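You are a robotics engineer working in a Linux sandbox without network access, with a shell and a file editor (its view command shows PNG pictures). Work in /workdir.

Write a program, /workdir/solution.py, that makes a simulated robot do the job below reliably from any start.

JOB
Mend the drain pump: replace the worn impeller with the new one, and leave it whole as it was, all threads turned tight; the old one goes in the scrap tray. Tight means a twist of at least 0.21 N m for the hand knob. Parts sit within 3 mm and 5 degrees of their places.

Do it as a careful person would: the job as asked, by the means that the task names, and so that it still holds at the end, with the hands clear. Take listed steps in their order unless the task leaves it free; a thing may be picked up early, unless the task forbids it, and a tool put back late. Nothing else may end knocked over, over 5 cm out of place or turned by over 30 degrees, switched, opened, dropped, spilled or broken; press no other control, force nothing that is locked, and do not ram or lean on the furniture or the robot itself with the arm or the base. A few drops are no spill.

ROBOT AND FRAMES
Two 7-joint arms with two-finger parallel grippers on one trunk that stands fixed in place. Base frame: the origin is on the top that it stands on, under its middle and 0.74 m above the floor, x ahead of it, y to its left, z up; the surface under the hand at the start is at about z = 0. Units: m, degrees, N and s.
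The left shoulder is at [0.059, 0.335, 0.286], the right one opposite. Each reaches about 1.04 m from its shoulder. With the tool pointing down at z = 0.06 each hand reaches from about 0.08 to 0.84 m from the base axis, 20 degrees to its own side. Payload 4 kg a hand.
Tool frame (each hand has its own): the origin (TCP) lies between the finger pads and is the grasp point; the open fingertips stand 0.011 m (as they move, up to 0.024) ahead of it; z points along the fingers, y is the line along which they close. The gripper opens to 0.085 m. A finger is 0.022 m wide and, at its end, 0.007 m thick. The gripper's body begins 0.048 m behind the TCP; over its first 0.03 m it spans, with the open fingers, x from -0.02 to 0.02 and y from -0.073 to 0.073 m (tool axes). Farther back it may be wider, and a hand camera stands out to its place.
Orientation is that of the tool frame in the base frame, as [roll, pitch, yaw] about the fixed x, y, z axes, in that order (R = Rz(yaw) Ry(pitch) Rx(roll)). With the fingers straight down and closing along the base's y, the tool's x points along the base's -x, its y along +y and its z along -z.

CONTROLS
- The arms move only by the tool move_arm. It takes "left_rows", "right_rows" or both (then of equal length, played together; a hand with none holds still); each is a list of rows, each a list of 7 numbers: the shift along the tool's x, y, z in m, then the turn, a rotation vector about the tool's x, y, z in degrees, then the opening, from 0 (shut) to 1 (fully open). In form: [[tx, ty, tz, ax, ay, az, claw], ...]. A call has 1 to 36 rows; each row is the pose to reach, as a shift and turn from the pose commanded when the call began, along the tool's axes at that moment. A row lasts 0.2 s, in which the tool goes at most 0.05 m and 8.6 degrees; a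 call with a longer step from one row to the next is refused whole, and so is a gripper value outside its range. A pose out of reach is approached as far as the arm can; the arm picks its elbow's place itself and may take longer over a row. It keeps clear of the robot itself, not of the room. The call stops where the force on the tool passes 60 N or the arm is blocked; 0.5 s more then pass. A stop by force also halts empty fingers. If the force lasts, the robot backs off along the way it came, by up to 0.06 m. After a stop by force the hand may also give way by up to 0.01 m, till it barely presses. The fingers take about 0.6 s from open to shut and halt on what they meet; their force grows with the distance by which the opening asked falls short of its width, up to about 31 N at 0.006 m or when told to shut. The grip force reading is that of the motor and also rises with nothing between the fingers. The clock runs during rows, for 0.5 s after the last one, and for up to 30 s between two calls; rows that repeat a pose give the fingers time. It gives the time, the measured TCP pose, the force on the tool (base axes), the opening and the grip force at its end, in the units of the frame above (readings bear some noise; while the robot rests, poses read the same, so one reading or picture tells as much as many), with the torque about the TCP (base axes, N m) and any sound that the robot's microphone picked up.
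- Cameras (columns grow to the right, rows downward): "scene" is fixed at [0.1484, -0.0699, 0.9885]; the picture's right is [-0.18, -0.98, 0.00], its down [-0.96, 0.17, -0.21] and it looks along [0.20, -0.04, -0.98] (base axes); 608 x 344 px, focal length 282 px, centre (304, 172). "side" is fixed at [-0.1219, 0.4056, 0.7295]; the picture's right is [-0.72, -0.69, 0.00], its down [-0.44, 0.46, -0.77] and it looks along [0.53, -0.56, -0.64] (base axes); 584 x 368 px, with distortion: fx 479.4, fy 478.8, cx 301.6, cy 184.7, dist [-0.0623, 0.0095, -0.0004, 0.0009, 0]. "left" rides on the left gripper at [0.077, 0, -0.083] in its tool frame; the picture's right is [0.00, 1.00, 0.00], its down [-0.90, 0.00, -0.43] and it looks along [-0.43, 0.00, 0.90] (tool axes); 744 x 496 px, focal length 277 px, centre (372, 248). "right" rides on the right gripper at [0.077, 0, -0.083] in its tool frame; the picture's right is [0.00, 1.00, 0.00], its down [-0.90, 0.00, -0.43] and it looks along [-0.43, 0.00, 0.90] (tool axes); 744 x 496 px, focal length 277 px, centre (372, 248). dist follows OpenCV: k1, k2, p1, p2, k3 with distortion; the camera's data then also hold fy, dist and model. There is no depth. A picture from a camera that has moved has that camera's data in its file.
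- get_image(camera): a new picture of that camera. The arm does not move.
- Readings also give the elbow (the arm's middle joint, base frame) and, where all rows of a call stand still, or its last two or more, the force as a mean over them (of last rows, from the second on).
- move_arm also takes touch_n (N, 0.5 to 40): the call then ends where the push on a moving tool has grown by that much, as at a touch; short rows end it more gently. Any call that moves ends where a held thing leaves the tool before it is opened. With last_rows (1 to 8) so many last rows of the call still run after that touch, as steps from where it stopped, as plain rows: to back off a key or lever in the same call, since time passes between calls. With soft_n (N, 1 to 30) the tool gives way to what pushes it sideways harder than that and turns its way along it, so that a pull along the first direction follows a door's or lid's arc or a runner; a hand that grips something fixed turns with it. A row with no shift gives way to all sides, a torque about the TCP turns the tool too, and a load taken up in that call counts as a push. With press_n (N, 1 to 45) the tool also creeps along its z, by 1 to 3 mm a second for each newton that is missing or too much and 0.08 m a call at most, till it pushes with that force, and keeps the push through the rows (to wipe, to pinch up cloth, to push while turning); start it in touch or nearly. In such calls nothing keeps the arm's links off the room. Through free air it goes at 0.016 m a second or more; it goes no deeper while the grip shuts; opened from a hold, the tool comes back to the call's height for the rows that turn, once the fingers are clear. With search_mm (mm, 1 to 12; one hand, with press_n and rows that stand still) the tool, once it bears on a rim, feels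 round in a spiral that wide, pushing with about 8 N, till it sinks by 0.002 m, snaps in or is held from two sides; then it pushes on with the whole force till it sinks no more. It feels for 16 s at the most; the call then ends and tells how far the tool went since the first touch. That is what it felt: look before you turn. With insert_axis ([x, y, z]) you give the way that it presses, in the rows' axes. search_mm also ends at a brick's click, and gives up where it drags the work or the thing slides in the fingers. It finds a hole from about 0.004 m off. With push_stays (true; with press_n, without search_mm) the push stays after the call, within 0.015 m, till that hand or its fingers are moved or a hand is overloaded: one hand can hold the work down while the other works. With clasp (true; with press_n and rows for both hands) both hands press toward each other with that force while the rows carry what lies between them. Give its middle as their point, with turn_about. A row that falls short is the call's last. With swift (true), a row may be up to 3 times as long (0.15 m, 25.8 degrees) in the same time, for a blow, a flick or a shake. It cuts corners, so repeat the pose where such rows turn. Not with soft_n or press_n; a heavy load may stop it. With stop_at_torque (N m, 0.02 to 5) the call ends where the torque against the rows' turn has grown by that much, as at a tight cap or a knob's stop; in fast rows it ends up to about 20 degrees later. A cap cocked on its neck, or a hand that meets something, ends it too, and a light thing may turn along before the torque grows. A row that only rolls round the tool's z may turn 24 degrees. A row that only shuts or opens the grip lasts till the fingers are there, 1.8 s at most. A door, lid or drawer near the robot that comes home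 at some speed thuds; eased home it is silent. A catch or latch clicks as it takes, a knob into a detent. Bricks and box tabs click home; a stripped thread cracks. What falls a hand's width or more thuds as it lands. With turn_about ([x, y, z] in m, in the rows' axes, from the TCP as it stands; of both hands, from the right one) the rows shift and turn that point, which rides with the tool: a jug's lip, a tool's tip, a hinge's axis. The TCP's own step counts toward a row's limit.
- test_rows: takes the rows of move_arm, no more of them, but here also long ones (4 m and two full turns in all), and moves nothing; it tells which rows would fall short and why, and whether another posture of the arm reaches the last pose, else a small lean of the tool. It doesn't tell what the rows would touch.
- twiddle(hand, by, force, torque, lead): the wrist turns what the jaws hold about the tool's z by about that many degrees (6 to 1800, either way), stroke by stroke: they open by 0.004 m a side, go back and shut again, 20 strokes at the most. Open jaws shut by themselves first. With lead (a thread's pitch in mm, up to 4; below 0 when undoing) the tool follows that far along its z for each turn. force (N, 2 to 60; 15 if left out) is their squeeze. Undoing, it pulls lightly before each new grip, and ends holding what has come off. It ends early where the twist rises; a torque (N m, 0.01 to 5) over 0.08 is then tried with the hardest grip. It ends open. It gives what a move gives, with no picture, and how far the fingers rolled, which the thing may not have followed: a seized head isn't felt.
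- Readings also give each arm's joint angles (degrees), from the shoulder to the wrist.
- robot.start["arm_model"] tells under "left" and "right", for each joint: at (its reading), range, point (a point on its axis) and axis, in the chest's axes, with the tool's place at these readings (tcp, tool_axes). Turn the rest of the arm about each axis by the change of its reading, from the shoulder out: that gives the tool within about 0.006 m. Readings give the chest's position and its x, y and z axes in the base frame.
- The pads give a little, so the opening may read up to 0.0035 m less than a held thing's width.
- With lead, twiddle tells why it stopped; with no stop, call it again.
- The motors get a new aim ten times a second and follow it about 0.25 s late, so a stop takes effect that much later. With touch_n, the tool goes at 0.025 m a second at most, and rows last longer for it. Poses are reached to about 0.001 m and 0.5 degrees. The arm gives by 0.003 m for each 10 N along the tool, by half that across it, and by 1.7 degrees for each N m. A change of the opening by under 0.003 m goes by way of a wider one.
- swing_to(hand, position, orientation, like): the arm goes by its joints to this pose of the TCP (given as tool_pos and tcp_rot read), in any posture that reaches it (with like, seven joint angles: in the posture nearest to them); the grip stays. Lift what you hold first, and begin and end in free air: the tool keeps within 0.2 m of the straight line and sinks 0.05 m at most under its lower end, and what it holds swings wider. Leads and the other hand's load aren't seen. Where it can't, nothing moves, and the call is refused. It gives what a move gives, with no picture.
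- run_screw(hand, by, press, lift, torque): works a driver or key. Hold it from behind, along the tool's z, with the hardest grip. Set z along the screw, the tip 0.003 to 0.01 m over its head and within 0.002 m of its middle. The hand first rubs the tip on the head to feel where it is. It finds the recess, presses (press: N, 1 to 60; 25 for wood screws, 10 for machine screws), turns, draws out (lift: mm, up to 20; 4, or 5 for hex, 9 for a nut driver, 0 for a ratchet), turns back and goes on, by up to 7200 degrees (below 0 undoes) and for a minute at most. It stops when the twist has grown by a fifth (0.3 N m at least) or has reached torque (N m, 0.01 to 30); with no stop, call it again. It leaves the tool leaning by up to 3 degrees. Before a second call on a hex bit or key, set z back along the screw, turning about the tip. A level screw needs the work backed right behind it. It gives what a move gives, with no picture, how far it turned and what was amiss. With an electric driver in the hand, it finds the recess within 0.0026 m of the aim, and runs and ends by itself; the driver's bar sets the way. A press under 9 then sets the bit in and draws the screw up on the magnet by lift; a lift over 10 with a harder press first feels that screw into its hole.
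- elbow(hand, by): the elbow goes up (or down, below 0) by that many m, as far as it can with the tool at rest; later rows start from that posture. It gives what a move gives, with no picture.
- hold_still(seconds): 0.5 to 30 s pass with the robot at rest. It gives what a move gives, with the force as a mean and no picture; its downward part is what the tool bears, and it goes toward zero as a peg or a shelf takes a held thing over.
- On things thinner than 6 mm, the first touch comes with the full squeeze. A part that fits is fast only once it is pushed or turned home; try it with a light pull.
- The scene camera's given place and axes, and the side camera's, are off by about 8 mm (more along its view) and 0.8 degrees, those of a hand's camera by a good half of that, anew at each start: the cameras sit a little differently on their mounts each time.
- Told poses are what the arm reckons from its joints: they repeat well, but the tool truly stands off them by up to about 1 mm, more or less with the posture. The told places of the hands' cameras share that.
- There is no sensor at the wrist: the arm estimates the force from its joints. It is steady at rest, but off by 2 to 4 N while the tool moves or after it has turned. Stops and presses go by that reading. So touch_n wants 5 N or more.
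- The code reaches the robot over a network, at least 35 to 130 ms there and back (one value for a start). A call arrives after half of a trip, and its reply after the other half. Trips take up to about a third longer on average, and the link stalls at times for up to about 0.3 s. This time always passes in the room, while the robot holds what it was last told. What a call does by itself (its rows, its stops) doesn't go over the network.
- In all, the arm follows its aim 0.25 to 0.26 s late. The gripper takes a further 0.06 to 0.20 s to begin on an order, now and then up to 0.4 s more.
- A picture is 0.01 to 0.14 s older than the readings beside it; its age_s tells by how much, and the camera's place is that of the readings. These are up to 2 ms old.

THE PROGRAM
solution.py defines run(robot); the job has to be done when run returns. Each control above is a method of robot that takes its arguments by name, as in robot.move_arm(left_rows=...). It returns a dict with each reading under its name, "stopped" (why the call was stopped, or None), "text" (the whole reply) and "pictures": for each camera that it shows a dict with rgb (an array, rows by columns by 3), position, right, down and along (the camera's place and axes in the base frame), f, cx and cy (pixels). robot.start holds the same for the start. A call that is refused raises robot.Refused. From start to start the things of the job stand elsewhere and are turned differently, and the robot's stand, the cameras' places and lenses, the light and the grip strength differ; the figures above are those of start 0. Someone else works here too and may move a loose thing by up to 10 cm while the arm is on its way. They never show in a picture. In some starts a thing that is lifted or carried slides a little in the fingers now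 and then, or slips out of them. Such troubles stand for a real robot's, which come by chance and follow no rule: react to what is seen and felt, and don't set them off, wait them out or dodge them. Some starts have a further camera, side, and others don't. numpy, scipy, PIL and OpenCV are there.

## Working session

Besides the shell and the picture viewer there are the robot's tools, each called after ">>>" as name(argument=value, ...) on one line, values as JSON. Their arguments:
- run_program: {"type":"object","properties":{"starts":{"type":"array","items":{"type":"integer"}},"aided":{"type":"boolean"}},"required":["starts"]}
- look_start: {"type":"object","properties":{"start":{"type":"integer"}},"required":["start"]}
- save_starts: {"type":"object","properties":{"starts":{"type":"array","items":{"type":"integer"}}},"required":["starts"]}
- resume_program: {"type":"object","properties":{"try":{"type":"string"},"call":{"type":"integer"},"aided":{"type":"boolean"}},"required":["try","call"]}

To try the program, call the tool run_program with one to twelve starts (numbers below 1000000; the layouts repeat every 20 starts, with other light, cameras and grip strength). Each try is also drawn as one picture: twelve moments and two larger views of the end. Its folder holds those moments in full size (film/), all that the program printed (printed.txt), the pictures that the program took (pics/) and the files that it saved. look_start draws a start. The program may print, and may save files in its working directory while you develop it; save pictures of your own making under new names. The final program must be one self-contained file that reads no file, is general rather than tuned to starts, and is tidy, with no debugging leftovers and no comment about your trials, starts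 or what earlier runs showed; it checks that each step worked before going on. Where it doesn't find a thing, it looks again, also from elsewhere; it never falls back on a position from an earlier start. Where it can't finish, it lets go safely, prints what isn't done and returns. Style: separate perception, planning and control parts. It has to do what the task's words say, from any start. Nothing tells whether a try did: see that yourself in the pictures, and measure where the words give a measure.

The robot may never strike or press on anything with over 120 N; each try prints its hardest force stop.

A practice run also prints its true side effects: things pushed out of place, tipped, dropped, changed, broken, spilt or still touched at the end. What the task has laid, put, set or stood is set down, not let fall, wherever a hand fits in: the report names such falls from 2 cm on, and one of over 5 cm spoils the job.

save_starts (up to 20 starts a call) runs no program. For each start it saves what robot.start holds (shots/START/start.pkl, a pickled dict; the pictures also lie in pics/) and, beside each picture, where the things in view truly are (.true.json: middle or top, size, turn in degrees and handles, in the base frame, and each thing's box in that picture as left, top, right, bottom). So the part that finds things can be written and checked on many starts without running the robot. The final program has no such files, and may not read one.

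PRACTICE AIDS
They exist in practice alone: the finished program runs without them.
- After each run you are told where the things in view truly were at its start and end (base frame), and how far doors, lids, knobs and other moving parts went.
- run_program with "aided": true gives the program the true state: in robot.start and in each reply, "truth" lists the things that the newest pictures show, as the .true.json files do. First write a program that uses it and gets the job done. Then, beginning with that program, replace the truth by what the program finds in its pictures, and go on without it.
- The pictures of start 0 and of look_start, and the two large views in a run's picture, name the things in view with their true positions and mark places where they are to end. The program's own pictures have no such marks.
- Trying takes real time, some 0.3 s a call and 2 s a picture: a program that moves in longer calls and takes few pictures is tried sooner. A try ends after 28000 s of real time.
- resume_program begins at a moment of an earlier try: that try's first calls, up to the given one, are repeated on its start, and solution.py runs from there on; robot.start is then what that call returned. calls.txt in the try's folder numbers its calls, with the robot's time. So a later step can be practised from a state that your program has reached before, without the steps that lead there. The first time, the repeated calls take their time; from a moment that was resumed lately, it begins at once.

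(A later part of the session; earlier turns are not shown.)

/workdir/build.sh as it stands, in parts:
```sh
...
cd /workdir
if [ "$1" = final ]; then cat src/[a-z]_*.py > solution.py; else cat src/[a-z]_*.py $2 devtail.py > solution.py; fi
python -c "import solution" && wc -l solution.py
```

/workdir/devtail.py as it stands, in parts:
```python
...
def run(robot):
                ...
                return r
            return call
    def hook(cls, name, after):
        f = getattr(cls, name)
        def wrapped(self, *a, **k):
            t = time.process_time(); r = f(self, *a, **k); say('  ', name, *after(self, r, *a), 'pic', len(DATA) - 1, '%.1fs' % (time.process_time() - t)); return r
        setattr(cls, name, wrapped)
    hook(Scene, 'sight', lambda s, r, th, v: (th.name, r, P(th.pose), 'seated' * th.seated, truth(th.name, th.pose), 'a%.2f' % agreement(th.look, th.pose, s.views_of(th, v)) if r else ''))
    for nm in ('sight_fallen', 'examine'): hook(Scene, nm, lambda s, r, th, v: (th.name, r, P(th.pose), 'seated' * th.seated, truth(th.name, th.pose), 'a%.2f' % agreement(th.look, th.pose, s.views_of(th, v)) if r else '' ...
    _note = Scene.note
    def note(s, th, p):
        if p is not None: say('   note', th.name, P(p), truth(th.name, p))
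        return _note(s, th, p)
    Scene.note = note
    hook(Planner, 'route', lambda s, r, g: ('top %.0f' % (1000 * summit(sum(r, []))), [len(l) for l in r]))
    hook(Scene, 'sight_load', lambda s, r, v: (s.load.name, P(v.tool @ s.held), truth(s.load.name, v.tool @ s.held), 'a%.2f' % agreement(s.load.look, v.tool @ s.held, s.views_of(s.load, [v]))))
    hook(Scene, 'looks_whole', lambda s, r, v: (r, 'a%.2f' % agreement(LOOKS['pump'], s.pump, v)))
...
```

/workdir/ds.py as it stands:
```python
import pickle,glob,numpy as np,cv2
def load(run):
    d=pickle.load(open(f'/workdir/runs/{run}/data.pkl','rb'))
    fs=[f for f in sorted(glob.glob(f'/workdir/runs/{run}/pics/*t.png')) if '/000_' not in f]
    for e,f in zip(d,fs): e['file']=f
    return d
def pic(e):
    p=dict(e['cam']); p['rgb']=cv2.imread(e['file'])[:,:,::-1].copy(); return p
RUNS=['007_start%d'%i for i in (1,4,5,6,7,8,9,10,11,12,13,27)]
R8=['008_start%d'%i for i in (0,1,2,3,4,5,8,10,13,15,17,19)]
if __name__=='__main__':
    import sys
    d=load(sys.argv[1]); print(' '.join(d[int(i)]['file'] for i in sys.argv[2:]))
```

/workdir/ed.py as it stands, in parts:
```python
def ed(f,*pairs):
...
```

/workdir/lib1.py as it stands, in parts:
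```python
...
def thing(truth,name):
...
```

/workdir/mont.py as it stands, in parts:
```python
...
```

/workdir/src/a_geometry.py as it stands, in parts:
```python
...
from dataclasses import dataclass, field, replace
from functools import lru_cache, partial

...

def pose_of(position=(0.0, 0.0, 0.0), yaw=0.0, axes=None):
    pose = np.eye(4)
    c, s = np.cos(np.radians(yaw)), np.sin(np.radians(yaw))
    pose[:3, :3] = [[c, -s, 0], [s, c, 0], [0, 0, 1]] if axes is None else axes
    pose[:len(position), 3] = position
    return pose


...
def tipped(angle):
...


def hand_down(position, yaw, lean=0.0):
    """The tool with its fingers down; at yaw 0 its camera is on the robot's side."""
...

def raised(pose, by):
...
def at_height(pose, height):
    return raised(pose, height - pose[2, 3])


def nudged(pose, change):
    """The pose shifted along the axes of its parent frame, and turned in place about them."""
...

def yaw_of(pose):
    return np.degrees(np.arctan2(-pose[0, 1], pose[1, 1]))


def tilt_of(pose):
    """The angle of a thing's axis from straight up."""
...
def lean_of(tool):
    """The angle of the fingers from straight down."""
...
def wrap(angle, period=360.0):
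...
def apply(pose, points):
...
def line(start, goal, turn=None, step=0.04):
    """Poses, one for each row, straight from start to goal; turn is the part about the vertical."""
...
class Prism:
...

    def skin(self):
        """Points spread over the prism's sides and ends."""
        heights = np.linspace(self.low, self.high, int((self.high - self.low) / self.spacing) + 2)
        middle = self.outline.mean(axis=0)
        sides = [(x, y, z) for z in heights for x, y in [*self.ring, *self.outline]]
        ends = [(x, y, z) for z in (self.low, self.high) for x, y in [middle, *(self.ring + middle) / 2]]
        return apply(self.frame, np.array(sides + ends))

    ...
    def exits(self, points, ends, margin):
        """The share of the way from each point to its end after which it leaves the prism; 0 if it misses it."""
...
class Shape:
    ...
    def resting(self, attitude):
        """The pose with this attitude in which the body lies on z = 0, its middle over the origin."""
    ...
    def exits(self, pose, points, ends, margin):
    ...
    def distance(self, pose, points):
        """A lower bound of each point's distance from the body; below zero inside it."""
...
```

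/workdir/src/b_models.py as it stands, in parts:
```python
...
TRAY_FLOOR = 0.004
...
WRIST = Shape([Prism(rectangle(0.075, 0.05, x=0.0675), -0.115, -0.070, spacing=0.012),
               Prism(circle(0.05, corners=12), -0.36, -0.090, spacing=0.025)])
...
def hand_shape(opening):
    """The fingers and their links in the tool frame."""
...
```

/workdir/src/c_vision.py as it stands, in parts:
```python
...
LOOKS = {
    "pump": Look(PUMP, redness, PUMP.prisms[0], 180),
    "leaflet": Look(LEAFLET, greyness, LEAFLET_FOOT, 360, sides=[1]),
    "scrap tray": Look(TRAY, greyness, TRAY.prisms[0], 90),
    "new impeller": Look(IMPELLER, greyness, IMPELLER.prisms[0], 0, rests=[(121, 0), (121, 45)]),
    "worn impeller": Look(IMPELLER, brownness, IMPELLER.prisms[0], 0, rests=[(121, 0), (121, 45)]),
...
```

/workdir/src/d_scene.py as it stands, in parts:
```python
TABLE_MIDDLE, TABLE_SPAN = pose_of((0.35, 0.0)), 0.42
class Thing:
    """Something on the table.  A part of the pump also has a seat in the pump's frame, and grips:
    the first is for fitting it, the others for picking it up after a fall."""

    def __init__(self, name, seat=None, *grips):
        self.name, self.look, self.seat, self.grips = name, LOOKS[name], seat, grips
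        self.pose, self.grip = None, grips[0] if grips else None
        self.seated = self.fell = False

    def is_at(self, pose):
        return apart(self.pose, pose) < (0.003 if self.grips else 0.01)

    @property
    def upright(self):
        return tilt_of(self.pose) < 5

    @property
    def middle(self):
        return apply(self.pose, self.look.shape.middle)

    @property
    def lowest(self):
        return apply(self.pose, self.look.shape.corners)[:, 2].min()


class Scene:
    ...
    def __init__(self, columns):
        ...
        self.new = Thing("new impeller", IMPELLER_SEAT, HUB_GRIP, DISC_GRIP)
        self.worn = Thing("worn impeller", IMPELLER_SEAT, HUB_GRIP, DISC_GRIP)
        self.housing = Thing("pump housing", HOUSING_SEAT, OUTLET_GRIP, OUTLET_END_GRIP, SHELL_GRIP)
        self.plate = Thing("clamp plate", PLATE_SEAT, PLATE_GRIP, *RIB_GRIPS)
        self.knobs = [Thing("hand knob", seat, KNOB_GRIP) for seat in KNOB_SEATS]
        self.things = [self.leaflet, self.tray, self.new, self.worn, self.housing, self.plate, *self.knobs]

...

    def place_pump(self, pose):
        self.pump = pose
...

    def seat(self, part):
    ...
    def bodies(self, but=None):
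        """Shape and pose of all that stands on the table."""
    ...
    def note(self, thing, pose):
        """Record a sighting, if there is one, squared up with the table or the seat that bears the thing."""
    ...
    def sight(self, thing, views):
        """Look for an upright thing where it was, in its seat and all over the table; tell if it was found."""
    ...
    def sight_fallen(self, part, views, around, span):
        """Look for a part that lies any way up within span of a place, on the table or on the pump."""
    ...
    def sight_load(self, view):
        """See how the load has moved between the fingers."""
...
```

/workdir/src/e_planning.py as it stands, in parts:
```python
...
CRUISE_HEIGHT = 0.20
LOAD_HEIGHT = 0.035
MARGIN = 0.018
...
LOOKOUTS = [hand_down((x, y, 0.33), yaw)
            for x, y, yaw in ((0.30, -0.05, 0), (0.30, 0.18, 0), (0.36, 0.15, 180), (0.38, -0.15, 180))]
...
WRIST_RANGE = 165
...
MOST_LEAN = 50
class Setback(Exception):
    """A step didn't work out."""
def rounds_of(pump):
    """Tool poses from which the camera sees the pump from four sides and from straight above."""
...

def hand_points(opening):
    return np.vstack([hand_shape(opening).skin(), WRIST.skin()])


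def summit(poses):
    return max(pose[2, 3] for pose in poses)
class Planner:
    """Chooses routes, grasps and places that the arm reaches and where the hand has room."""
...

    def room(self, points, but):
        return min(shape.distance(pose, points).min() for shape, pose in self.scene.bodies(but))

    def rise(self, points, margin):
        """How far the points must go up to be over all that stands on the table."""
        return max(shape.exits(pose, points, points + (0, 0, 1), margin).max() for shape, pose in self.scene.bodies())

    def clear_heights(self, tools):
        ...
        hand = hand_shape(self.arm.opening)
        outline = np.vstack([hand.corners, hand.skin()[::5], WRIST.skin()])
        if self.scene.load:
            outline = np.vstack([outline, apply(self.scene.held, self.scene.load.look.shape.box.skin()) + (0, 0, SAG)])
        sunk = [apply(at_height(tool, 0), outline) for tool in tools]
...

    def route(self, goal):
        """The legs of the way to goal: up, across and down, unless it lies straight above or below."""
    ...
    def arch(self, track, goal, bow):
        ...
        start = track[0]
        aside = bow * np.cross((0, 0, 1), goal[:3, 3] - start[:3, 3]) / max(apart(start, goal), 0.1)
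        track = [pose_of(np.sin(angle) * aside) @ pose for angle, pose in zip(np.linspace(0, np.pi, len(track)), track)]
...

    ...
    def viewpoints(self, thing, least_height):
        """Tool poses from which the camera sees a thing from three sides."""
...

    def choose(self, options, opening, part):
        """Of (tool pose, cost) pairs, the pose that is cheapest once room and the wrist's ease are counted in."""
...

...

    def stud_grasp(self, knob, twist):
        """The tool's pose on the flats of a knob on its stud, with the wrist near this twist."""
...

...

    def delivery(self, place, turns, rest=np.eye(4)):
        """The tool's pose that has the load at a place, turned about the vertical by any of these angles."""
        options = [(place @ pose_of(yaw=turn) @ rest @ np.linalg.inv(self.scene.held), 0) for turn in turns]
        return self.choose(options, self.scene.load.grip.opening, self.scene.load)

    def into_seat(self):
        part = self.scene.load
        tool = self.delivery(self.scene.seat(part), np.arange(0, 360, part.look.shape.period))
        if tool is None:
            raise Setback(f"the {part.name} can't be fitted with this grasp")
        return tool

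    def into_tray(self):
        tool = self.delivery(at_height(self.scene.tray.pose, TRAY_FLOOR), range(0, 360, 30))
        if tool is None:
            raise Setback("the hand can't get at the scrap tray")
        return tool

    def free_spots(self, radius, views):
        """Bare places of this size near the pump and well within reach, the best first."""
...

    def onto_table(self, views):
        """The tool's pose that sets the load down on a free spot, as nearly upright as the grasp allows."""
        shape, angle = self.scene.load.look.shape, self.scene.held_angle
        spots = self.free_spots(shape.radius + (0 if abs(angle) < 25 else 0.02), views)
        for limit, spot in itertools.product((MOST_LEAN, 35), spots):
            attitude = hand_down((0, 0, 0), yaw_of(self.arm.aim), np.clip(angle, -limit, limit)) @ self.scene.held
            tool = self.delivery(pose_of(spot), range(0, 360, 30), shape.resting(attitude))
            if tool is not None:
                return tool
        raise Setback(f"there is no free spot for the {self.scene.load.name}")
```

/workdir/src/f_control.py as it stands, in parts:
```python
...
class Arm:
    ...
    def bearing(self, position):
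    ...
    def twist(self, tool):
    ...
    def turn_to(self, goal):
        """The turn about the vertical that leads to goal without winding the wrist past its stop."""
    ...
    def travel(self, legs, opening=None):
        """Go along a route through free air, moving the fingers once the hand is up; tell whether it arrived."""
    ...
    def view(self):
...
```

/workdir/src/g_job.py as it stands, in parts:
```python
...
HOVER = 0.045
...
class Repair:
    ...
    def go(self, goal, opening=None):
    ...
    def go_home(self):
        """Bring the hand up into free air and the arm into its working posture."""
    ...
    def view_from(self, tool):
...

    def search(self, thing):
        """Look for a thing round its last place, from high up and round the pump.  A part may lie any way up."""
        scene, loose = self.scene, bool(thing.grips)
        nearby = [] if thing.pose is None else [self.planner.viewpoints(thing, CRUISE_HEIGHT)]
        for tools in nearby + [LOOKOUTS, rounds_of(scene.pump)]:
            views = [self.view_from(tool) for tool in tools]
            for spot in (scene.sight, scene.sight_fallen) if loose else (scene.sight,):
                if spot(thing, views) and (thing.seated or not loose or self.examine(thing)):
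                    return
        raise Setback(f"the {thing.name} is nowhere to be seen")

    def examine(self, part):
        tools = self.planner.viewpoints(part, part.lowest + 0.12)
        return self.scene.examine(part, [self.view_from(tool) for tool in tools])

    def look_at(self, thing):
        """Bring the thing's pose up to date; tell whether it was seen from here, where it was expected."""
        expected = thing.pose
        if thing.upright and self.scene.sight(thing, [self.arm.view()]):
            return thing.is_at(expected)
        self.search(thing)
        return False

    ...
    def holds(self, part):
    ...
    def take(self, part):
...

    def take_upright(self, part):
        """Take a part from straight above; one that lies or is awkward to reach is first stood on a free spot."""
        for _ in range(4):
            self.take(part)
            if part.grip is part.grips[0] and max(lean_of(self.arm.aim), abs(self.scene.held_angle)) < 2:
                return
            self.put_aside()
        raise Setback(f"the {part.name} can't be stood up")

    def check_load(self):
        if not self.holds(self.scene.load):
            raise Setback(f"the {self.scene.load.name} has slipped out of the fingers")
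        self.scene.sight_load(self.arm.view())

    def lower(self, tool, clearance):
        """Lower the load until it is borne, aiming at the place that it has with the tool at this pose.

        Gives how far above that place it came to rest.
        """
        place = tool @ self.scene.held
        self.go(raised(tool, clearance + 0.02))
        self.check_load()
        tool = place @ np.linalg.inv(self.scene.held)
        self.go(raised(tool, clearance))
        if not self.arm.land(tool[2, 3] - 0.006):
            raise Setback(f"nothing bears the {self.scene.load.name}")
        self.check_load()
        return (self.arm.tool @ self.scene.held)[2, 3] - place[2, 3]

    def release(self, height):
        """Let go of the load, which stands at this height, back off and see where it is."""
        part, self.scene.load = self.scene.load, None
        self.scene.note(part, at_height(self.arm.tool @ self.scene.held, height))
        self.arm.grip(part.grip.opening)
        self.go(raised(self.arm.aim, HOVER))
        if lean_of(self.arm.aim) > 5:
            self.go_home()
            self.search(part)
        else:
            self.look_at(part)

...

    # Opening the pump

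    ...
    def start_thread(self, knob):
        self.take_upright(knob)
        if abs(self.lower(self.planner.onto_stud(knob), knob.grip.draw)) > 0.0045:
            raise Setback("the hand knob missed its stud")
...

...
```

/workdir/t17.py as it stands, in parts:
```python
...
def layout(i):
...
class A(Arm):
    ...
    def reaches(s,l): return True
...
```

```bash
cd /workdir && python - <<'E'
from ed import ed
def between(f,a,b,new):
    s=open(f).read(); i=s.index(a); j=s.index(b,i) if b else len(s); open(f,'w').write(s[:i]+new+s[j:])
ed('src/a_geometry.py','''    def skin(self):
        return np.vstack([prism.skin() for prism in self.prisms])
''','''    @cached_property
    def skin(self):
        return np.vstack([prism.skin for prism in self.prisms])
''','''    def skin(self):
        """Points spread''','''    @cached_property
    def skin(self):
        """Points spread''','import lru_cache','import cached_property, lru_cache')
between('src/d_scene.py','    @property\n    def held_angle','    def place_pump','')
ed('src/e_planning.py','''def hand_points(opening):
    return np.vstack([hand_shape(opening).skin(), WRIST.skin()])


''','','hand.skin()[::5], WRIST.skin()','hand.skin[::5], WRIST.skin','box.skin()','box.skin')
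between('src/e_planning.py','    def room(self','    def rise(self','')
between('src/e_planning.py','    def choose(self','    def stud_grasp','''    def room(self, tool, opening, part):
        """How far the hand stays from all but a part, or None if it can't sink to this pose from above."""
        others, gaps = self.scene.bodies(but=part), []
        corners = np.vstack([apply(pose, shape.corners) for shape, pose in others])
        for piece in (hand_shape(opening), WRIST):
            points = apply(tool, piece.skin)
            if points[:, 2].min() < 0 or self.rise(points, -0.002) or piece.exits(tool, corners, corners - UP, 0).any():
                return None
            gaps += [piece.distance(tool, corners).min(), *(shape.distance(pose, points).min() for shape, pose in others)]
        return min(gaps)

    def choose(self, part, options):
        """Of (tool pose, grip, cost) entries, settle on the cheapest once room and the wrist's ease are counted in."""
        ranked = []
        for tool, grip, cost in options:
            room = self.room(tool, grip.opening, part)
            if room is not None and abs(self.arm.twist(tool)) + lean_of(tool) < WRIST_RANGE:
                bend = abs(tool[:3, 2] @ pose_of(yaw=self.arm.bearing(tool[:3, 3]))[:3, 0])
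                cost += 3000 * max(0, MARGIN - room) + 40 * bend + abs(self.arm.turn_to(tool)) / 30
                ranked.append((cost, tool, grip))
        for _, tool, grip in sorted(ranked, key=lambda entry: entry[0]):
            if self.arm.reaches(self.route(tool)):
                part.grip = grip
                return tool
        return None

    def grasps(self, part, grips, angles):
        """The ways of taking a part at these angles to its axis in which the pads close on nothing but the grip."""
        shape = part.look.shape
        for grip, yaw, angle in ((grip, yaw, angle) for grip in grips for yaw in grip.yaws for angle in angles):
            tool = grip.tool(part.pose, yaw, angle)
            shut = apply(tool, hand_shape(grip.width).skin)
            if lean_of(tool) < MOST_LEAN + 5 and shape.distance(part.pose, shut).min() > -0.002:
                slant = max(lean_of(tool), lean_of(grip.tool(np.eye(4), yaw, angle))) + 60 * abs(tool[2, 1])
                twist_at_seat = wrap(self.arm.twist(grip.tool(self.scene.seat(part), yaw)), shape.period)
                needs_regrasp = abs(twist_at_seat) > WRIST_RANGE - grip.spin
                yield tool, grip, slant + 40 * needs_regrasp + abs(wrap(yaw, shape.period)) * grip.spin / 30

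    def grasp(self, part):
        """The tool's pose for taking a part, along the part's axis if that will do."""
        for grips, angles in ((part.grips[:1], [0]), (part.grips, range(-180, 180, 10))):
            tool = self.choose(part, self.grasps(part, grips, angles))
            if tool is not None:
                return tool
        raise Setback(f"the hand can't get at the {part.name}")

''')
between('src/e_planning.py','    def delivery(self','    def free_spots','''    def delivery(self, place, turns, rest=np.eye(4)):
        """The tool's pose that has the load at a place, turned about the vertical by any of these angles, or None."""
        part, back = self.scene.load, np.linalg.inv(self.scene.held)
        return self.choose(part, [(place @ pose_of(yaw=turn) @ rest @ back, part.grip, 0) for turn in turns])

    def into(self, place, turns):
        tool = self.delivery(place, turns)
        if tool is None:
            raise Setback(f"the {self.scene.load.name} can't be put in its place with this grasp")
        return tool

    def into_seat(self):
        return self.into(self.scene.seat(self.scene.load), range(0, 360, self.scene.load.look.shape.period))

    def into_tray(self):
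        return self.into(at_height(self.scene.tray.pose, TRAY_FLOOR), range(0, 360, 30))

''')
between('src/e_planning.py','    def onto_table(self',None,'''    def onto_table(self, views):
        """The tool's pose that sets the load down on a free spot, as nearly upright as the grasp allows."""
        shape = self.scene.load.look.shape
        hanging = hand_down((0, 0, 0), yaw_of(self.arm.aim)) @ self.scene.held
        spots = self.free_spots(shape.radius + (0 if tilt_of(hanging) < 25 else 0.02), views)
        for lean, spot in itertools.product((MOST_LEAN, 35), spots):
            tool = self.delivery(pose_of(spot), range(0, 360, 30), shape.resting(righted(hanging, lean)))
            if tool is not None:
                return tool
        raise Setback(f"there is no free spot for the {self.scene.load.name}")
''')
ed('src/e_planning.py','points + (0, 0, 1)','points + UP')
ed('src/a_geometry.py','''def yaw_of(pose):''','''def righted(pose, most):
    """The pose tipped in place toward upright, by an angle of most at the most."""
    hinge = np.cross(pose[:3, 2], UP)
    return nudged(pose, np.r_[0, 0, 0, min(tilt_of(pose), most) * hinge / (np.linalg.norm(hinge) + 1e-12)])


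def yaw_of(pose):''','''def pose_of(position''','''UP = np.array([0.0, 0.0, 1.0])


def pose_of(position''')
ed('src/e_planning.py','np.cross((0, 0, 1), goal','np.cross(UP, goal')
between('src/g_job.py','    def search(self','    def look_at','''    def search(self, thing):
        """Look for a thing round its last place, from high up and round the pump.  A part may lie any way up."""
        scene = self.scene
        tours = [(LOOKOUTS, TABLE_MIDDLE[:3, 3], TABLE_SPAN), (rounds_of(scene.pump), scene.pump[:3, 3], 0.15)]
        if thing.pose is not None:
            tours.insert(0, (self.planner.viewpoints(thing, CRUISE_HEIGHT), thing.middle, 0.18))
        for tools, around, span in tours:
            views = [self.view_from(tool) for tool in tools]
            if scene.sight(thing, views) and (not thing.grips or thing.seated or self.examine(thing)):
                return
            if thing.grips and scene.sight_fallen(thing, views, around, span) and self.examine(thing):
                return
        raise Setback(f"the {thing.name} is nowhere to be seen")

    def examine(self, part):
        """Make out from close by just how a sighted part lies; tell whether it is there."""
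        views = [self.view_from(tool) for tool in self.planner.viewpoints(part, part.lowest + 0.12)]
        return self.scene.sight_fallen(part, views, part.middle, 0.02 + part.look.shape.radius / 2)

''')
between('src/g_job.py','    def take_upright(self','    # Opening the pump','''    def take_upright(self, part):
        """Take a part from straight above; one that lies or is awkward to reach is first stood on a free spot."""
        for _ in range(4):
            self.take(part)
            if part.grip is part.grips[0] and max(lean_of(self.arm.aim), lean_of(self.scene.held)) < 2:
                return
            self.put_aside()
        raise Setback(f"the {part.name} can't be stood up")

    def check_load(self):
        """Make sure that the load is still there; give its pose."""
        if not self.holds(self.scene.load):
            raise Setback(f"the {self.scene.load.name} has slipped out of the fingers")
        self.scene.sight_load(self.arm.view())
        return self.arm.tool @ self.scene.held

    def land(self, tool, clearance):
        """Sink toward a tool pose until the load is borne; give the load's pose."""
        self.go(raised(tool, clearance))
        if not self.arm.land(tool[2, 3] - 0.006):
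            raise Setback(f"nothing bears the {self.scene.load.name}")
        return self.check_load()

    def lower(self, tool, clearance):
        """Land the load just at the place that it has with the tool at this pose, however it shifts on the way.

        Gives how far above that place it came to rest.
        """
        place = tool @ self.scene.held
        self.go(raised(tool, clearance + 0.02))
        self.check_load()
        return self.land(self.planner.into(place, [0]), clearance)[2, 3] - place[2, 3]

    def release(self, height):
        """Let go of the load, which stands at this height, back off and see where it is."""
        part, self.scene.load = self.scene.load, None
        self.scene.note(part, at_height(self.arm.tool @ self.scene.held, height))
        self.arm.grip(part.grip.opening)
        self.arm.travel([line(self.arm.aim, raised(self.arm.aim @ pose_of((0, 0, -0.03)), HOVER - 0.03))])
        if lean_of(self.arm.aim) > 5:
            self.go_home()
            self.search(part)
        else:
            self.look_at(part)

    def put_aside(self):
        part = self.scene.load
        pose = self.land(self.planner.onto_table(self.table_views), LOAD_HEIGHT)
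        gap = apply(pose, part.look.shape.corners)[:, 2].min()
        if gap > (0.0035 if lean_of(self.arm.aim) < 5 else 0.01):
            raise Setback(f"the {part.name} came down on something")
        self.release(pose[2, 3] - gap)

''')
ed('src/g_job.py','''            self.check_load()
            if (self.arm.tool @ self.scene.held)[2, 3] > seat + 0.004:
''','''            if self.check_load()[2, 3] > seat + 0.004:
''','knob.grip.draw)) > 0.0045:','knob.grip.draw)) > 0.0045 or lean_of(self.arm.aim) > 3:')
ed('devtail.py',"for nm in ('sight_fallen', 'examine'): hook(Scene, nm, lambda s, r, th, v:","hook(Scene, 'sight_fallen', lambda s, r, th, v, *a:",
"                    return r\n                if name == 'get_image'","                    return r\n                if name == 'get_image'")
E
./build.sh && python t17.py | head -4 && cat > t25.py <<'E'
from t17 import *
def case(i,name,pose):
    sc=layout(i); a=A(); pl=Planner(sc,a); a.aim=hand_down((.36,0,.2),200)
    for k in sc.knobs: k.pose=None
    if name!='plate': sc.plate.pose=None
    if name=='worn': sc.housing.pose=None
    p=sc.knobs[0] if name=='knob' else getattr(sc,name); p.pose=pose; t0=time.time()
    try:
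        g=pl.grasp(p); sc.load=p; sc.held=np.linalg.inv(g)@p.pose; a.aim=raised(g,.04); room=pl.room(g,p.grip.opening,p)
        t=pl.onto_table([])
        print(name,'tilt %.0f'%tilt_of(pose),'grip',[p.grip is x for x in p.grips].index(True),'lean %.0f held %.0f roll %.2f room %.1f'%(lean_of(g),lean_of(sc.held),g[2,1],room*1000),'-> lean %.0f tilt %.0f twist %.0f'%(lean_of(t),tilt_of(t@sc.held),a.twist(t)),t[:3,3],'%.1fs'%(time.time()-t0))
    except Setback as e: print(name,'tilt %.0f'%tilt_of(pose),e)
case(10,'plate',pose_of((.2803,.0872,.0205),-15)@tipped(67))
for name,look in (('plate','clamp plate'),('housing','pump housing'),('worn','worn impeller'),('knob','hand knob')):
    L=LOOKS[look]
    for tilt,spin in L.rests+([(90,0)] if name=='plate' else []):
        for h in (0,120,240): case(7,name,pose_of((.3,-.05))@L.shape.resting(pose_of(yaw=h)@tipped(tilt)@pose_of(yaw=spin)))
E
python t25.py
```

```text
1600 solution.py
188 188 180 209 177 t0.9
188 188 180 209 177 t0.9
174 188 180 209 177 t0.9
174 188 180 209 177 t0.9
plate tilt 67 the hand can't get at the clamp plate
plate tilt 0 grip 0 lean 0 held 0 roll 0.00 room 49.0 -> lean 0 tilt 0 twist -151 [ 0.22 -0.04  0.02] 0.2s
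plate tilt 0 grip 0 lean 0 held 0 roll 0.00 room 24.5 -> lean 0 tilt 0 twist -31 [ 0.22 -0.04  0.02] 0.1s
plate tilt 0 grip 0 lean 0 held 0 roll 0.00 room 25.8 -> lean 0 tilt 0 twist -91 [ 0.22 -0.04  0.02] 0.1s
plate tilt 12 grip 0 lean 12 held 0 roll 0.00 room 26.0 -> lean 0 tilt 0 twist -61 [ 0.22 -0.04  0.02] 0.1s
plate tilt 12 grip 0 lean 12 held 0 roll -0.00 room 30.2 -> lean 0 tilt 0 twist -121 [ 0.22 -0.04  0.02] 0.1s
plate tilt 12 grip 0 lean 12 held 0 roll -0.00 room 15.4 -> lean 0 tilt 0 twist -1 [ 0.22 -0.04  0.02] 0.1s
plate tilt 30 grip 0 lean 30 held 0 roll 0.00 room 29.1 -> lean 0 tilt 0 twist -61 [ 0.22 -0.04  0.02] 0.1s
plate tilt 30 grip 0 lean 30 held 0 roll 0.00 room 8.3 -> lean 0 tilt 0 twist -121 [ 0.22 -0.04  0.02] 0.2s
plate tilt 30 grip 0 lean 30 held 0 roll 0.00 room 36.7 -> lean 0 tilt 0 twist -1 [ 0.22 -0.04  0.02] 0.1s
plate tilt 45 grip 2 lean 48 held 90 roll 0.71 room 46.2 -> lean 50 tilt 40 twist -34 [ 0.2  -0.03  0.06] 0.4s
plate tilt 45 grip 2 lean 46 held 90 roll -0.71 room 15.9 -> lean 50 tilt 40 twist 4 [ 0.23 -0.08  0.05] 0.2s
plate tilt 45 grip 2 lean 48 held 90 roll 0.71 room 7.1 -> lean 50 tilt 40 twist -36 [ 0.19 -0.04  0.06] 0.2s
plate tilt 80 grip 2 lean 14 held 90 roll -0.17 room 44.9 -> lean 50 tilt 40 twist 4 [ 0.24 -0.07  0.05] 0.3s
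plate tilt 80 grip 2 lean 10 held 90 roll -0.17 room 38.7 -> lean 50 tilt 40 twist 4 [ 0.23 -0.07  0.04] 0.2s
plate tilt 80 grip 2 lean 14 held 90 roll 0.17 room 23.9 -> lean 50 tilt 40 twist -35 [ 0.19 -0.04  0.05] 0.3s
plate tilt 170 grip 0 lean 30 held 140 roll 0.00 room 25.9 -> lean 50 tilt 90 twist 92 [ 0.22 -0.07  0.08] 0.3s
plate tilt 170 grip 0 lean 50 held 140 roll 0.00 room 20.3 -> lean 50 tilt 90 twist -88 [ 0.22 -0.07  0.08] 0.3s
plate tilt 170 grip 0 lean 40 held 130 roll 0.00 room 20.0 -> lean 50 tilt 80 twist -88 [ 0.22 -0.07  0.08] 0.3s
plate tilt 90 grip 2 lean 0 held 90 roll 0.00 room 53.3 -> lean 50 tilt 40 twist 4 [ 0.23 -0.07  0.04] 0.3s
plate tilt 90 grip 2 lean 0 held 90 roll 0.00 room 33.8 -> lean 50 tilt 40 twist 4 [ 0.23 -0.07  0.04] 0.3s
plate tilt 90 grip 2 lean 0 held 90 roll 0.00 room 31.6 -> lean 50 tilt 40 twist -35 [ 0.2  -0.04  0.04] 0.3s
housing tilt 0 grip 0 lean 0 held 0 roll 0.00 room 33.6 -> lean 0 tilt 0 twist 118 [ 0.22 -0.03  0.07] 0.2s
housing tilt 0 grip 0 lean 0 held 0 roll 0.00 room 42.5 -> lean 0 tilt 0 twist -122 [ 0.22 -0.03  0.07] 0.2s
housing tilt 0 grip 0 lean 0 held 0 roll 0.00 room 27.0 -> lean 0 tilt 0 twist -2 [ 0.22 -0.03  0.07] 0.2s
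housing tilt 90 grip 1 lean 37 held 60 roll -0.37 room 25.9 -> lean 50 tilt 10 twist 91 [ 0.23 -0.05  0.07] 1.2s
housing tilt 90 grip 2 lean 31 held 60 roll -0.14 room 19.2 -> lean 50 tilt 10 twist -58 [ 0.23 -0.05  0.04] 1.2s
housing tilt 90 grip 2 lean 41 held 50 roll 0.12 room 35.1 -> lean 50 tilt 0 twist -59 [ 0.23 -0.05  0.04] 1.2s
housing tilt 90 grip 2 lean 41 held 50 roll -0.14 room 21.4 -> lean 50 tilt 0 twist 92 [ 0.23 -0.06  0.04] 1.1s
housing tilt 90 grip 1 lean 45 held 50 roll -0.37 room 14.5 -> lean 50 tilt 0 twist -88 [ 0.23 -0.06  0.07] 1.2s
housing tilt 90 grip 1 lean 41 held 50 roll -0.12 room 28.0 -> lean 50 tilt 0 twist -88 [ 0.23 -0.06  0.07] 1.1s
housing tilt 121 grip 2 lean 29 held 110 roll 0.43 room 1.4 -> lean 50 tilt 60 twist 80 [ 0.23 -0.06  0.05] 0.5s
housing tilt 121 grip 2 lean 29 held 110 roll -0.43 room 42.6 -> lean 50 tilt 60 twist -70 [ 0.24 -0.05  0.05] 0.5s
housing tilt 121 grip 2 lean 50 held 80 roll -0.43 room 19.5 -> lean 50 tilt 30 twist -71 [ 0.24 -0.05  0.05] 0.5s
worn tilt 0 grip 0 lean 0 held 0 roll 0.00 room 28.5 -> lean 0 tilt 0 twist -132 [0.23 0.18 0.04] 0.2s
worn tilt 0 grip 0 lean 0 held 0 roll 0.00 room 33.8 -> lean 0 tilt 0 twist -132 [0.23 0.18 0.04] 0.2s
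worn tilt 0 grip 0 lean 0 held 0 roll 0.00 room 28.2 -> lean 0 tilt 0 twist -132 [0.23 0.18 0.04] 0.2s
worn tilt 121 grip 1 lean 31 held 90 roll -0.00 room 26.9 -> lean 50 tilt 40 twist 95 [ 0.27 -0.04  0.03] 0.7s
worn tilt 121 grip 1 lean 43 held 80 roll -0.22 room 18.8 -> lean 35 tilt 45 twist -77 [ 0.27 -0.04  0.03] 1.0s
worn tilt 121 grip 1 lean 41 held 80 roll 0.00 room 26.4 -> lean 35 tilt 45 twist -85 [ 0.26 -0.04  0.03] 0.9s
worn tilt 121 grip 1 lean 31 held 90 roll 0.00 room 26.8 -> lean 50 tilt 40 twist 95 [ 0.27 -0.04  0.03] 0.5s
worn tilt 121 grip 1 lean 43 held 80 roll -0.22 room 18.8 -> lean 35 tilt 45 twist -77 [ 0.27 -0.04  0.03] 0.8s
worn tilt 121 grip 1 lean 41 held 80 roll -0.00 room 26.4 -> lean 35 tilt 45 twist -85 [ 0.26 -0.04  0.03] 0.8s
knob tilt 0 grip 0 lean 0 held 0 roll 0.00 room 30.6 -> lean 0 tilt 0 twist 55 [0.23 0.16 0.03] 0.2s
knob tilt 0 grip 0 lean 0 held 0 roll 0.00 room 25.6 -> lean 0 tilt 0 twist 91 [0.23 0.16 0.03] 0.2s
knob tilt 0 grip 0 lean 0 held 0 roll 0.00 room 29.7 -> lean 0 tilt 0 twist 97 [0.23 0.16 0.03] 0.3s
knob tilt 61 grip 0 lean 31 held 30 roll 0.00 room 28.1 -> lean 30 tilt 0 twist 90 [ 0.24 -0.01  0.03] 0.3s
knob tilt 61 grip 0 lean 11 held 50 roll 0.00 room 18.7 -> lean 50 tilt 0 twist 90 [ 0.24 -0.02  0.03] 0.3s
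knob tilt 61 grip 0 lean 31 held 30 roll 0.00 room 26.9 -> lean 30 tilt 0 twist -90 [ 0.24 -0.01  0.03] 0.3s
knob tilt 90 grip 0 lean 30 held 60 roll 0.00 room 28.1 -> lean 50 tilt 10 twist 90 [ 0.24 -0.02  0.03] 0.3s
knob tilt 90 grip 0 lean 20 held 70 roll -0.00 room 18.3 -> lean 35 tilt 35 twist -90 [ 0.24 -0.02  0.03] 0.7s
knob tilt 90 grip 0 lean 40 held 50 roll -0.00 room 24.6 -> lean 35 tilt 15 twist -90 [ 0.24 -0.02  0.03] 0.7s
knob tilt 180 grip 0 lean 50 held 130 roll 0.00 room 20.6 -> lean 35 tilt 95 twist 80 [ 0.22 -0.    0.03] 1.2s
knob tilt 180 grip 0 lean 50 held 130 roll -0.00 room 21.4 -> lean 35 tilt 95 twist -90 [ 0.24 -0.02  0.03] 1.2s
knob tilt 180 grip 0 lean 50 held 130 roll -0.00 room 23.9 -> lean 35 tilt 95 twist 68 [ 0.22 -0.    0.03] 1.2s
```

```bash
cd /workdir && python mont.py v/m1.png 3 0 172,60,572,420 1.2 $(python ds.py 020_start10 18 19 20) $(python ds.py 016_start13 71 72 73); cat > t26.py <<'E'
from t17 import *
sc=layout(10); a=A(); pl=Planner(sc,a); a.aim=hand_down((.36,0,.2),200)
for k in sc.knobs: k.pose=None
p=sc.plate; p.pose=pose_of((.2803,.0872,.0205),-15)@tipped(67)
for tool,grip,c in pl.grasps(p,p.grips,range(-180,180,10)):
    pts=apply(tool,np.vstack([hand_shape(grip.opening).skin,WRIST.skin]))
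    print(tool[:3,3],tool[:3,2],'%.0f'%a.twist(tool),pl.room(tool,grip.opening,p),np.array([s.distance(q,pts).min() for s,q in sc.bodies()][3:])*1000)
E
python t26.py
```

```text
[0.29 0.08 0.02] [ 0.38 -0.1  -0.92] -166 None [ -5.88  43.29  71.77  24.23   7.15 -11.11   2.1 ]
[0.29 0.08 0.02] [ 0.42  0.07 -0.91] -166 None [-5.73 44.09 56.75 19.71 14.51 -0.32  2.1 ]
[0.29 0.08 0.02] [ 0.44  0.24 -0.86] -166 None [-5.85 45.17 43.72 15.25 24.23 15.97 -0.03]
[0.29 0.08 0.02] [ 0.46  0.4  -0.8 ] -166 None [-5.57 46.49 30.89 11.35 37.02 29.66 -1.17]
[0.29 0.08 0.02] [ 0.46  0.54 -0.71] -166 None [-5.31 45.55 14.47  2.04 41.59 34.77 -1.17]
[0.29 0.07 0.01] [ 0.44  0.67 -0.59] -165 None [-5.43 44.39  3.2  -6.89 47.9  41.03 -1.17]
[0.29 0.1  0.01] [ 0.04 -0.8  -0.59] -166 None [-16.82  18.91 151.92  43.25   0.32  -8.1   -1.17]
[0.29 0.09 0.02] [ 0.12 -0.7  -0.71] -166 None [-16.92  32.99 151.38  43.5   -1.57 -18.67  -1.17]
[0.29 0.09 0.02] [ 0.2  -0.57 -0.8 ] -166 None [-16.94  42.31 130.24  42.58  -3.69 -19.49  -1.17]
[0.29 0.09 0.02] [ 0.27 -0.43 -0.86] -166 None [-14.66  42.61 108.75  36.23  -4.91 -18.05  -0.03]
[0.29 0.09 0.02] [ 0.33 -0.27 -0.91] -166 None [ -8.95  42.79  88.95  29.97  -0.6  -20.98   2.1 ]
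[0.29 0.08 0.02] [ 0.38 -0.1  -0.92] 14 None [ -5.88  43.29 132.54  24.23   7.15  -9.28   2.1 ]
[0.29 0.09 0.02] [ 0.33 -0.27 -0.91] 14 None [ -8.95  42.79 151.61  29.97  -0.6  -20.98   2.1 ]
[0.29 0.09 0.02] [ 0.27 -0.43 -0.86] 14 None [-14.66  29.62 151.52  36.23  -4.91 -18.05  -0.03]
[0.29 0.09 0.02] [ 0.2  -0.57 -0.8 ] 14 None [-16.94  12.56 151.24  42.58  -3.69 -19.49  -1.17]
[0.29 0.09 0.02] [ 0.12 -0.7  -0.71] 14 None [-16.92  -3.31 151.38  43.5   -1.57 -18.67  -1.17]
[0.29 0.1  0.01] [ 0.04 -0.8  -0.59] 14 None [-16.82 -12.45 151.92  43.25   0.32  -7.86  -1.17]
[0.29 0.07 0.01] [ 0.44  0.67 -0.59] 15 None [-5.43 44.39 38.27 -6.89 34.14 17.91 -1.17]
[0.29 0.08 0.02] [ 0.46  0.54 -0.71] 14 None [-5.31 45.55 57.59  2.04 23.87  8.77 -1.17]
[0.29 0.08 0.02] [ 0.46  0.4  -0.8 ] 14 None [-5.57 46.49 74.64 11.35 12.63 -2.46 -1.17]
[0.29 0.08 0.02] [ 0.44  0.24 -0.86] 14 None [-5.85 45.17 92.62 15.25 11.11 -6.62 -0.03]
[0.29 0.08 0.02] [ 0.42  0.07 -0.91] 14 None [ -5.73  44.09 112.95  19.71   6.75  -7.05   2.1 ]
[0.28 0.1  0.05] [ 0.04 -0.8  -0.59] -168 None [-11.22  45.47 156.06  36.04  -4.1  -19.06   7.  ]
[0.28 0.1  0.05] [ 0.12 -0.7  -0.71] -168 None [ -5.15  59.55 155.52  36.23  -1.28 -17.     7.  ]
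[0.28 0.1  0.05] [ 0.2  -0.57 -0.8 ] -168 None [ -2.68  68.87 139.62  36.79  -2.86 -19.53   7.  ]
[0.28 0.09 0.06] [ 0.27 -0.43 -0.86] -168 None [ -3.    69.16 123.86  37.7   -4.2  -18.83   7.  ]
[0.27 0.09 0.06] [ 0.33 -0.27 -0.91] -168 None [ -2.9   69.35 105.57  36.42  -0.37 -11.4    7.  ]
[0.27 0.09 0.06] [ 0.38 -0.1  -0.92] -168 None [-2.47 69.85 89.97 34.79  7.49 -0.76  7.  ]
[0.27 0.09 0.06] [ 0.42  0.07 -0.91] -168 None [-2.55 70.65 72.81 33.27 16.28  8.32  7.  ]
[0.27 0.08 0.06] [ 0.44  0.24 -0.86] -168 None [-2.83 71.73 58.45 31.89 23.5  15.32  7.  ]
[0.27 0.08 0.05] [ 0.46  0.4  -0.8 ] -168 None [-2.19 73.05 46.38 27.45 29.04 21.86  7.  ]
[0.27 0.08 0.05] [ 0.46  0.54 -0.71] -168 None [ 0.28 72.1  33.57 21.84 29.4  28.36  7.  ]
[0.27 0.08 0.05] [ 0.44  0.67 -0.59] -167 None [ 2.21 70.95 20.18 15.46 31.1  27.89  7.  ]
[0.27 0.08 0.05] [ 0.44  0.67 -0.59] 13 None [ 2.21 70.95 61.48 15.46 31.1  27.89  7.  ]
[0.27 0.08 0.05] [ 0.46  0.54 -0.71] 12 None [ 0.28 72.1  76.67 21.84 29.4  19.28  7.  ]
[0.27 0.08 0.05] [ 0.46  0.4  -0.8 ] 12 None [-2.19 73.05 88.5  27.45 29.04  8.43  7.  ]
[0.27 0.08 0.06] [ 0.44  0.24 -0.86] 12 None [ -2.83  71.73 102.54  31.89  23.5    1.12   7.  ]
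[0.27 0.09 0.06] [ 0.42  0.07 -0.91] 12 None [ -2.55  70.65 118.77  33.27  16.28  -2.06   7.  ]
[0.27 0.09 0.06] [ 0.38 -0.1  -0.92] 12 None [ -2.47  69.85 136.69  34.79   7.49  -3.04   7.  ]
[0.27 0.09 0.06] [ 0.33 -0.27 -0.91] 12 None [ -2.9   69.35 155.75  36.42  -0.37 -11.4    7.  ]
[0.28 0.09 0.06] [ 0.27 -0.43 -0.86] 12 None [ -3.    56.18 155.67  37.7   -4.2  -18.83   7.  ]
[0.28 0.1  0.05] [ 0.2  -0.57 -0.8 ] 12 None [ -2.68  39.12 155.39  36.79  -2.86 -19.53   7.  ]
[0.28 0.1  0.05] [ 0.12 -0.7  -0.71] 12 None [ -5.15  23.25 155.52  36.23  -1.28 -17.     7.  ]
[0.28 0.1  0.05] [ 0.04 -0.8  -0.59] 12 None [-11.22   9.06 156.06  36.04  -4.1  -19.06   7.  ]
```

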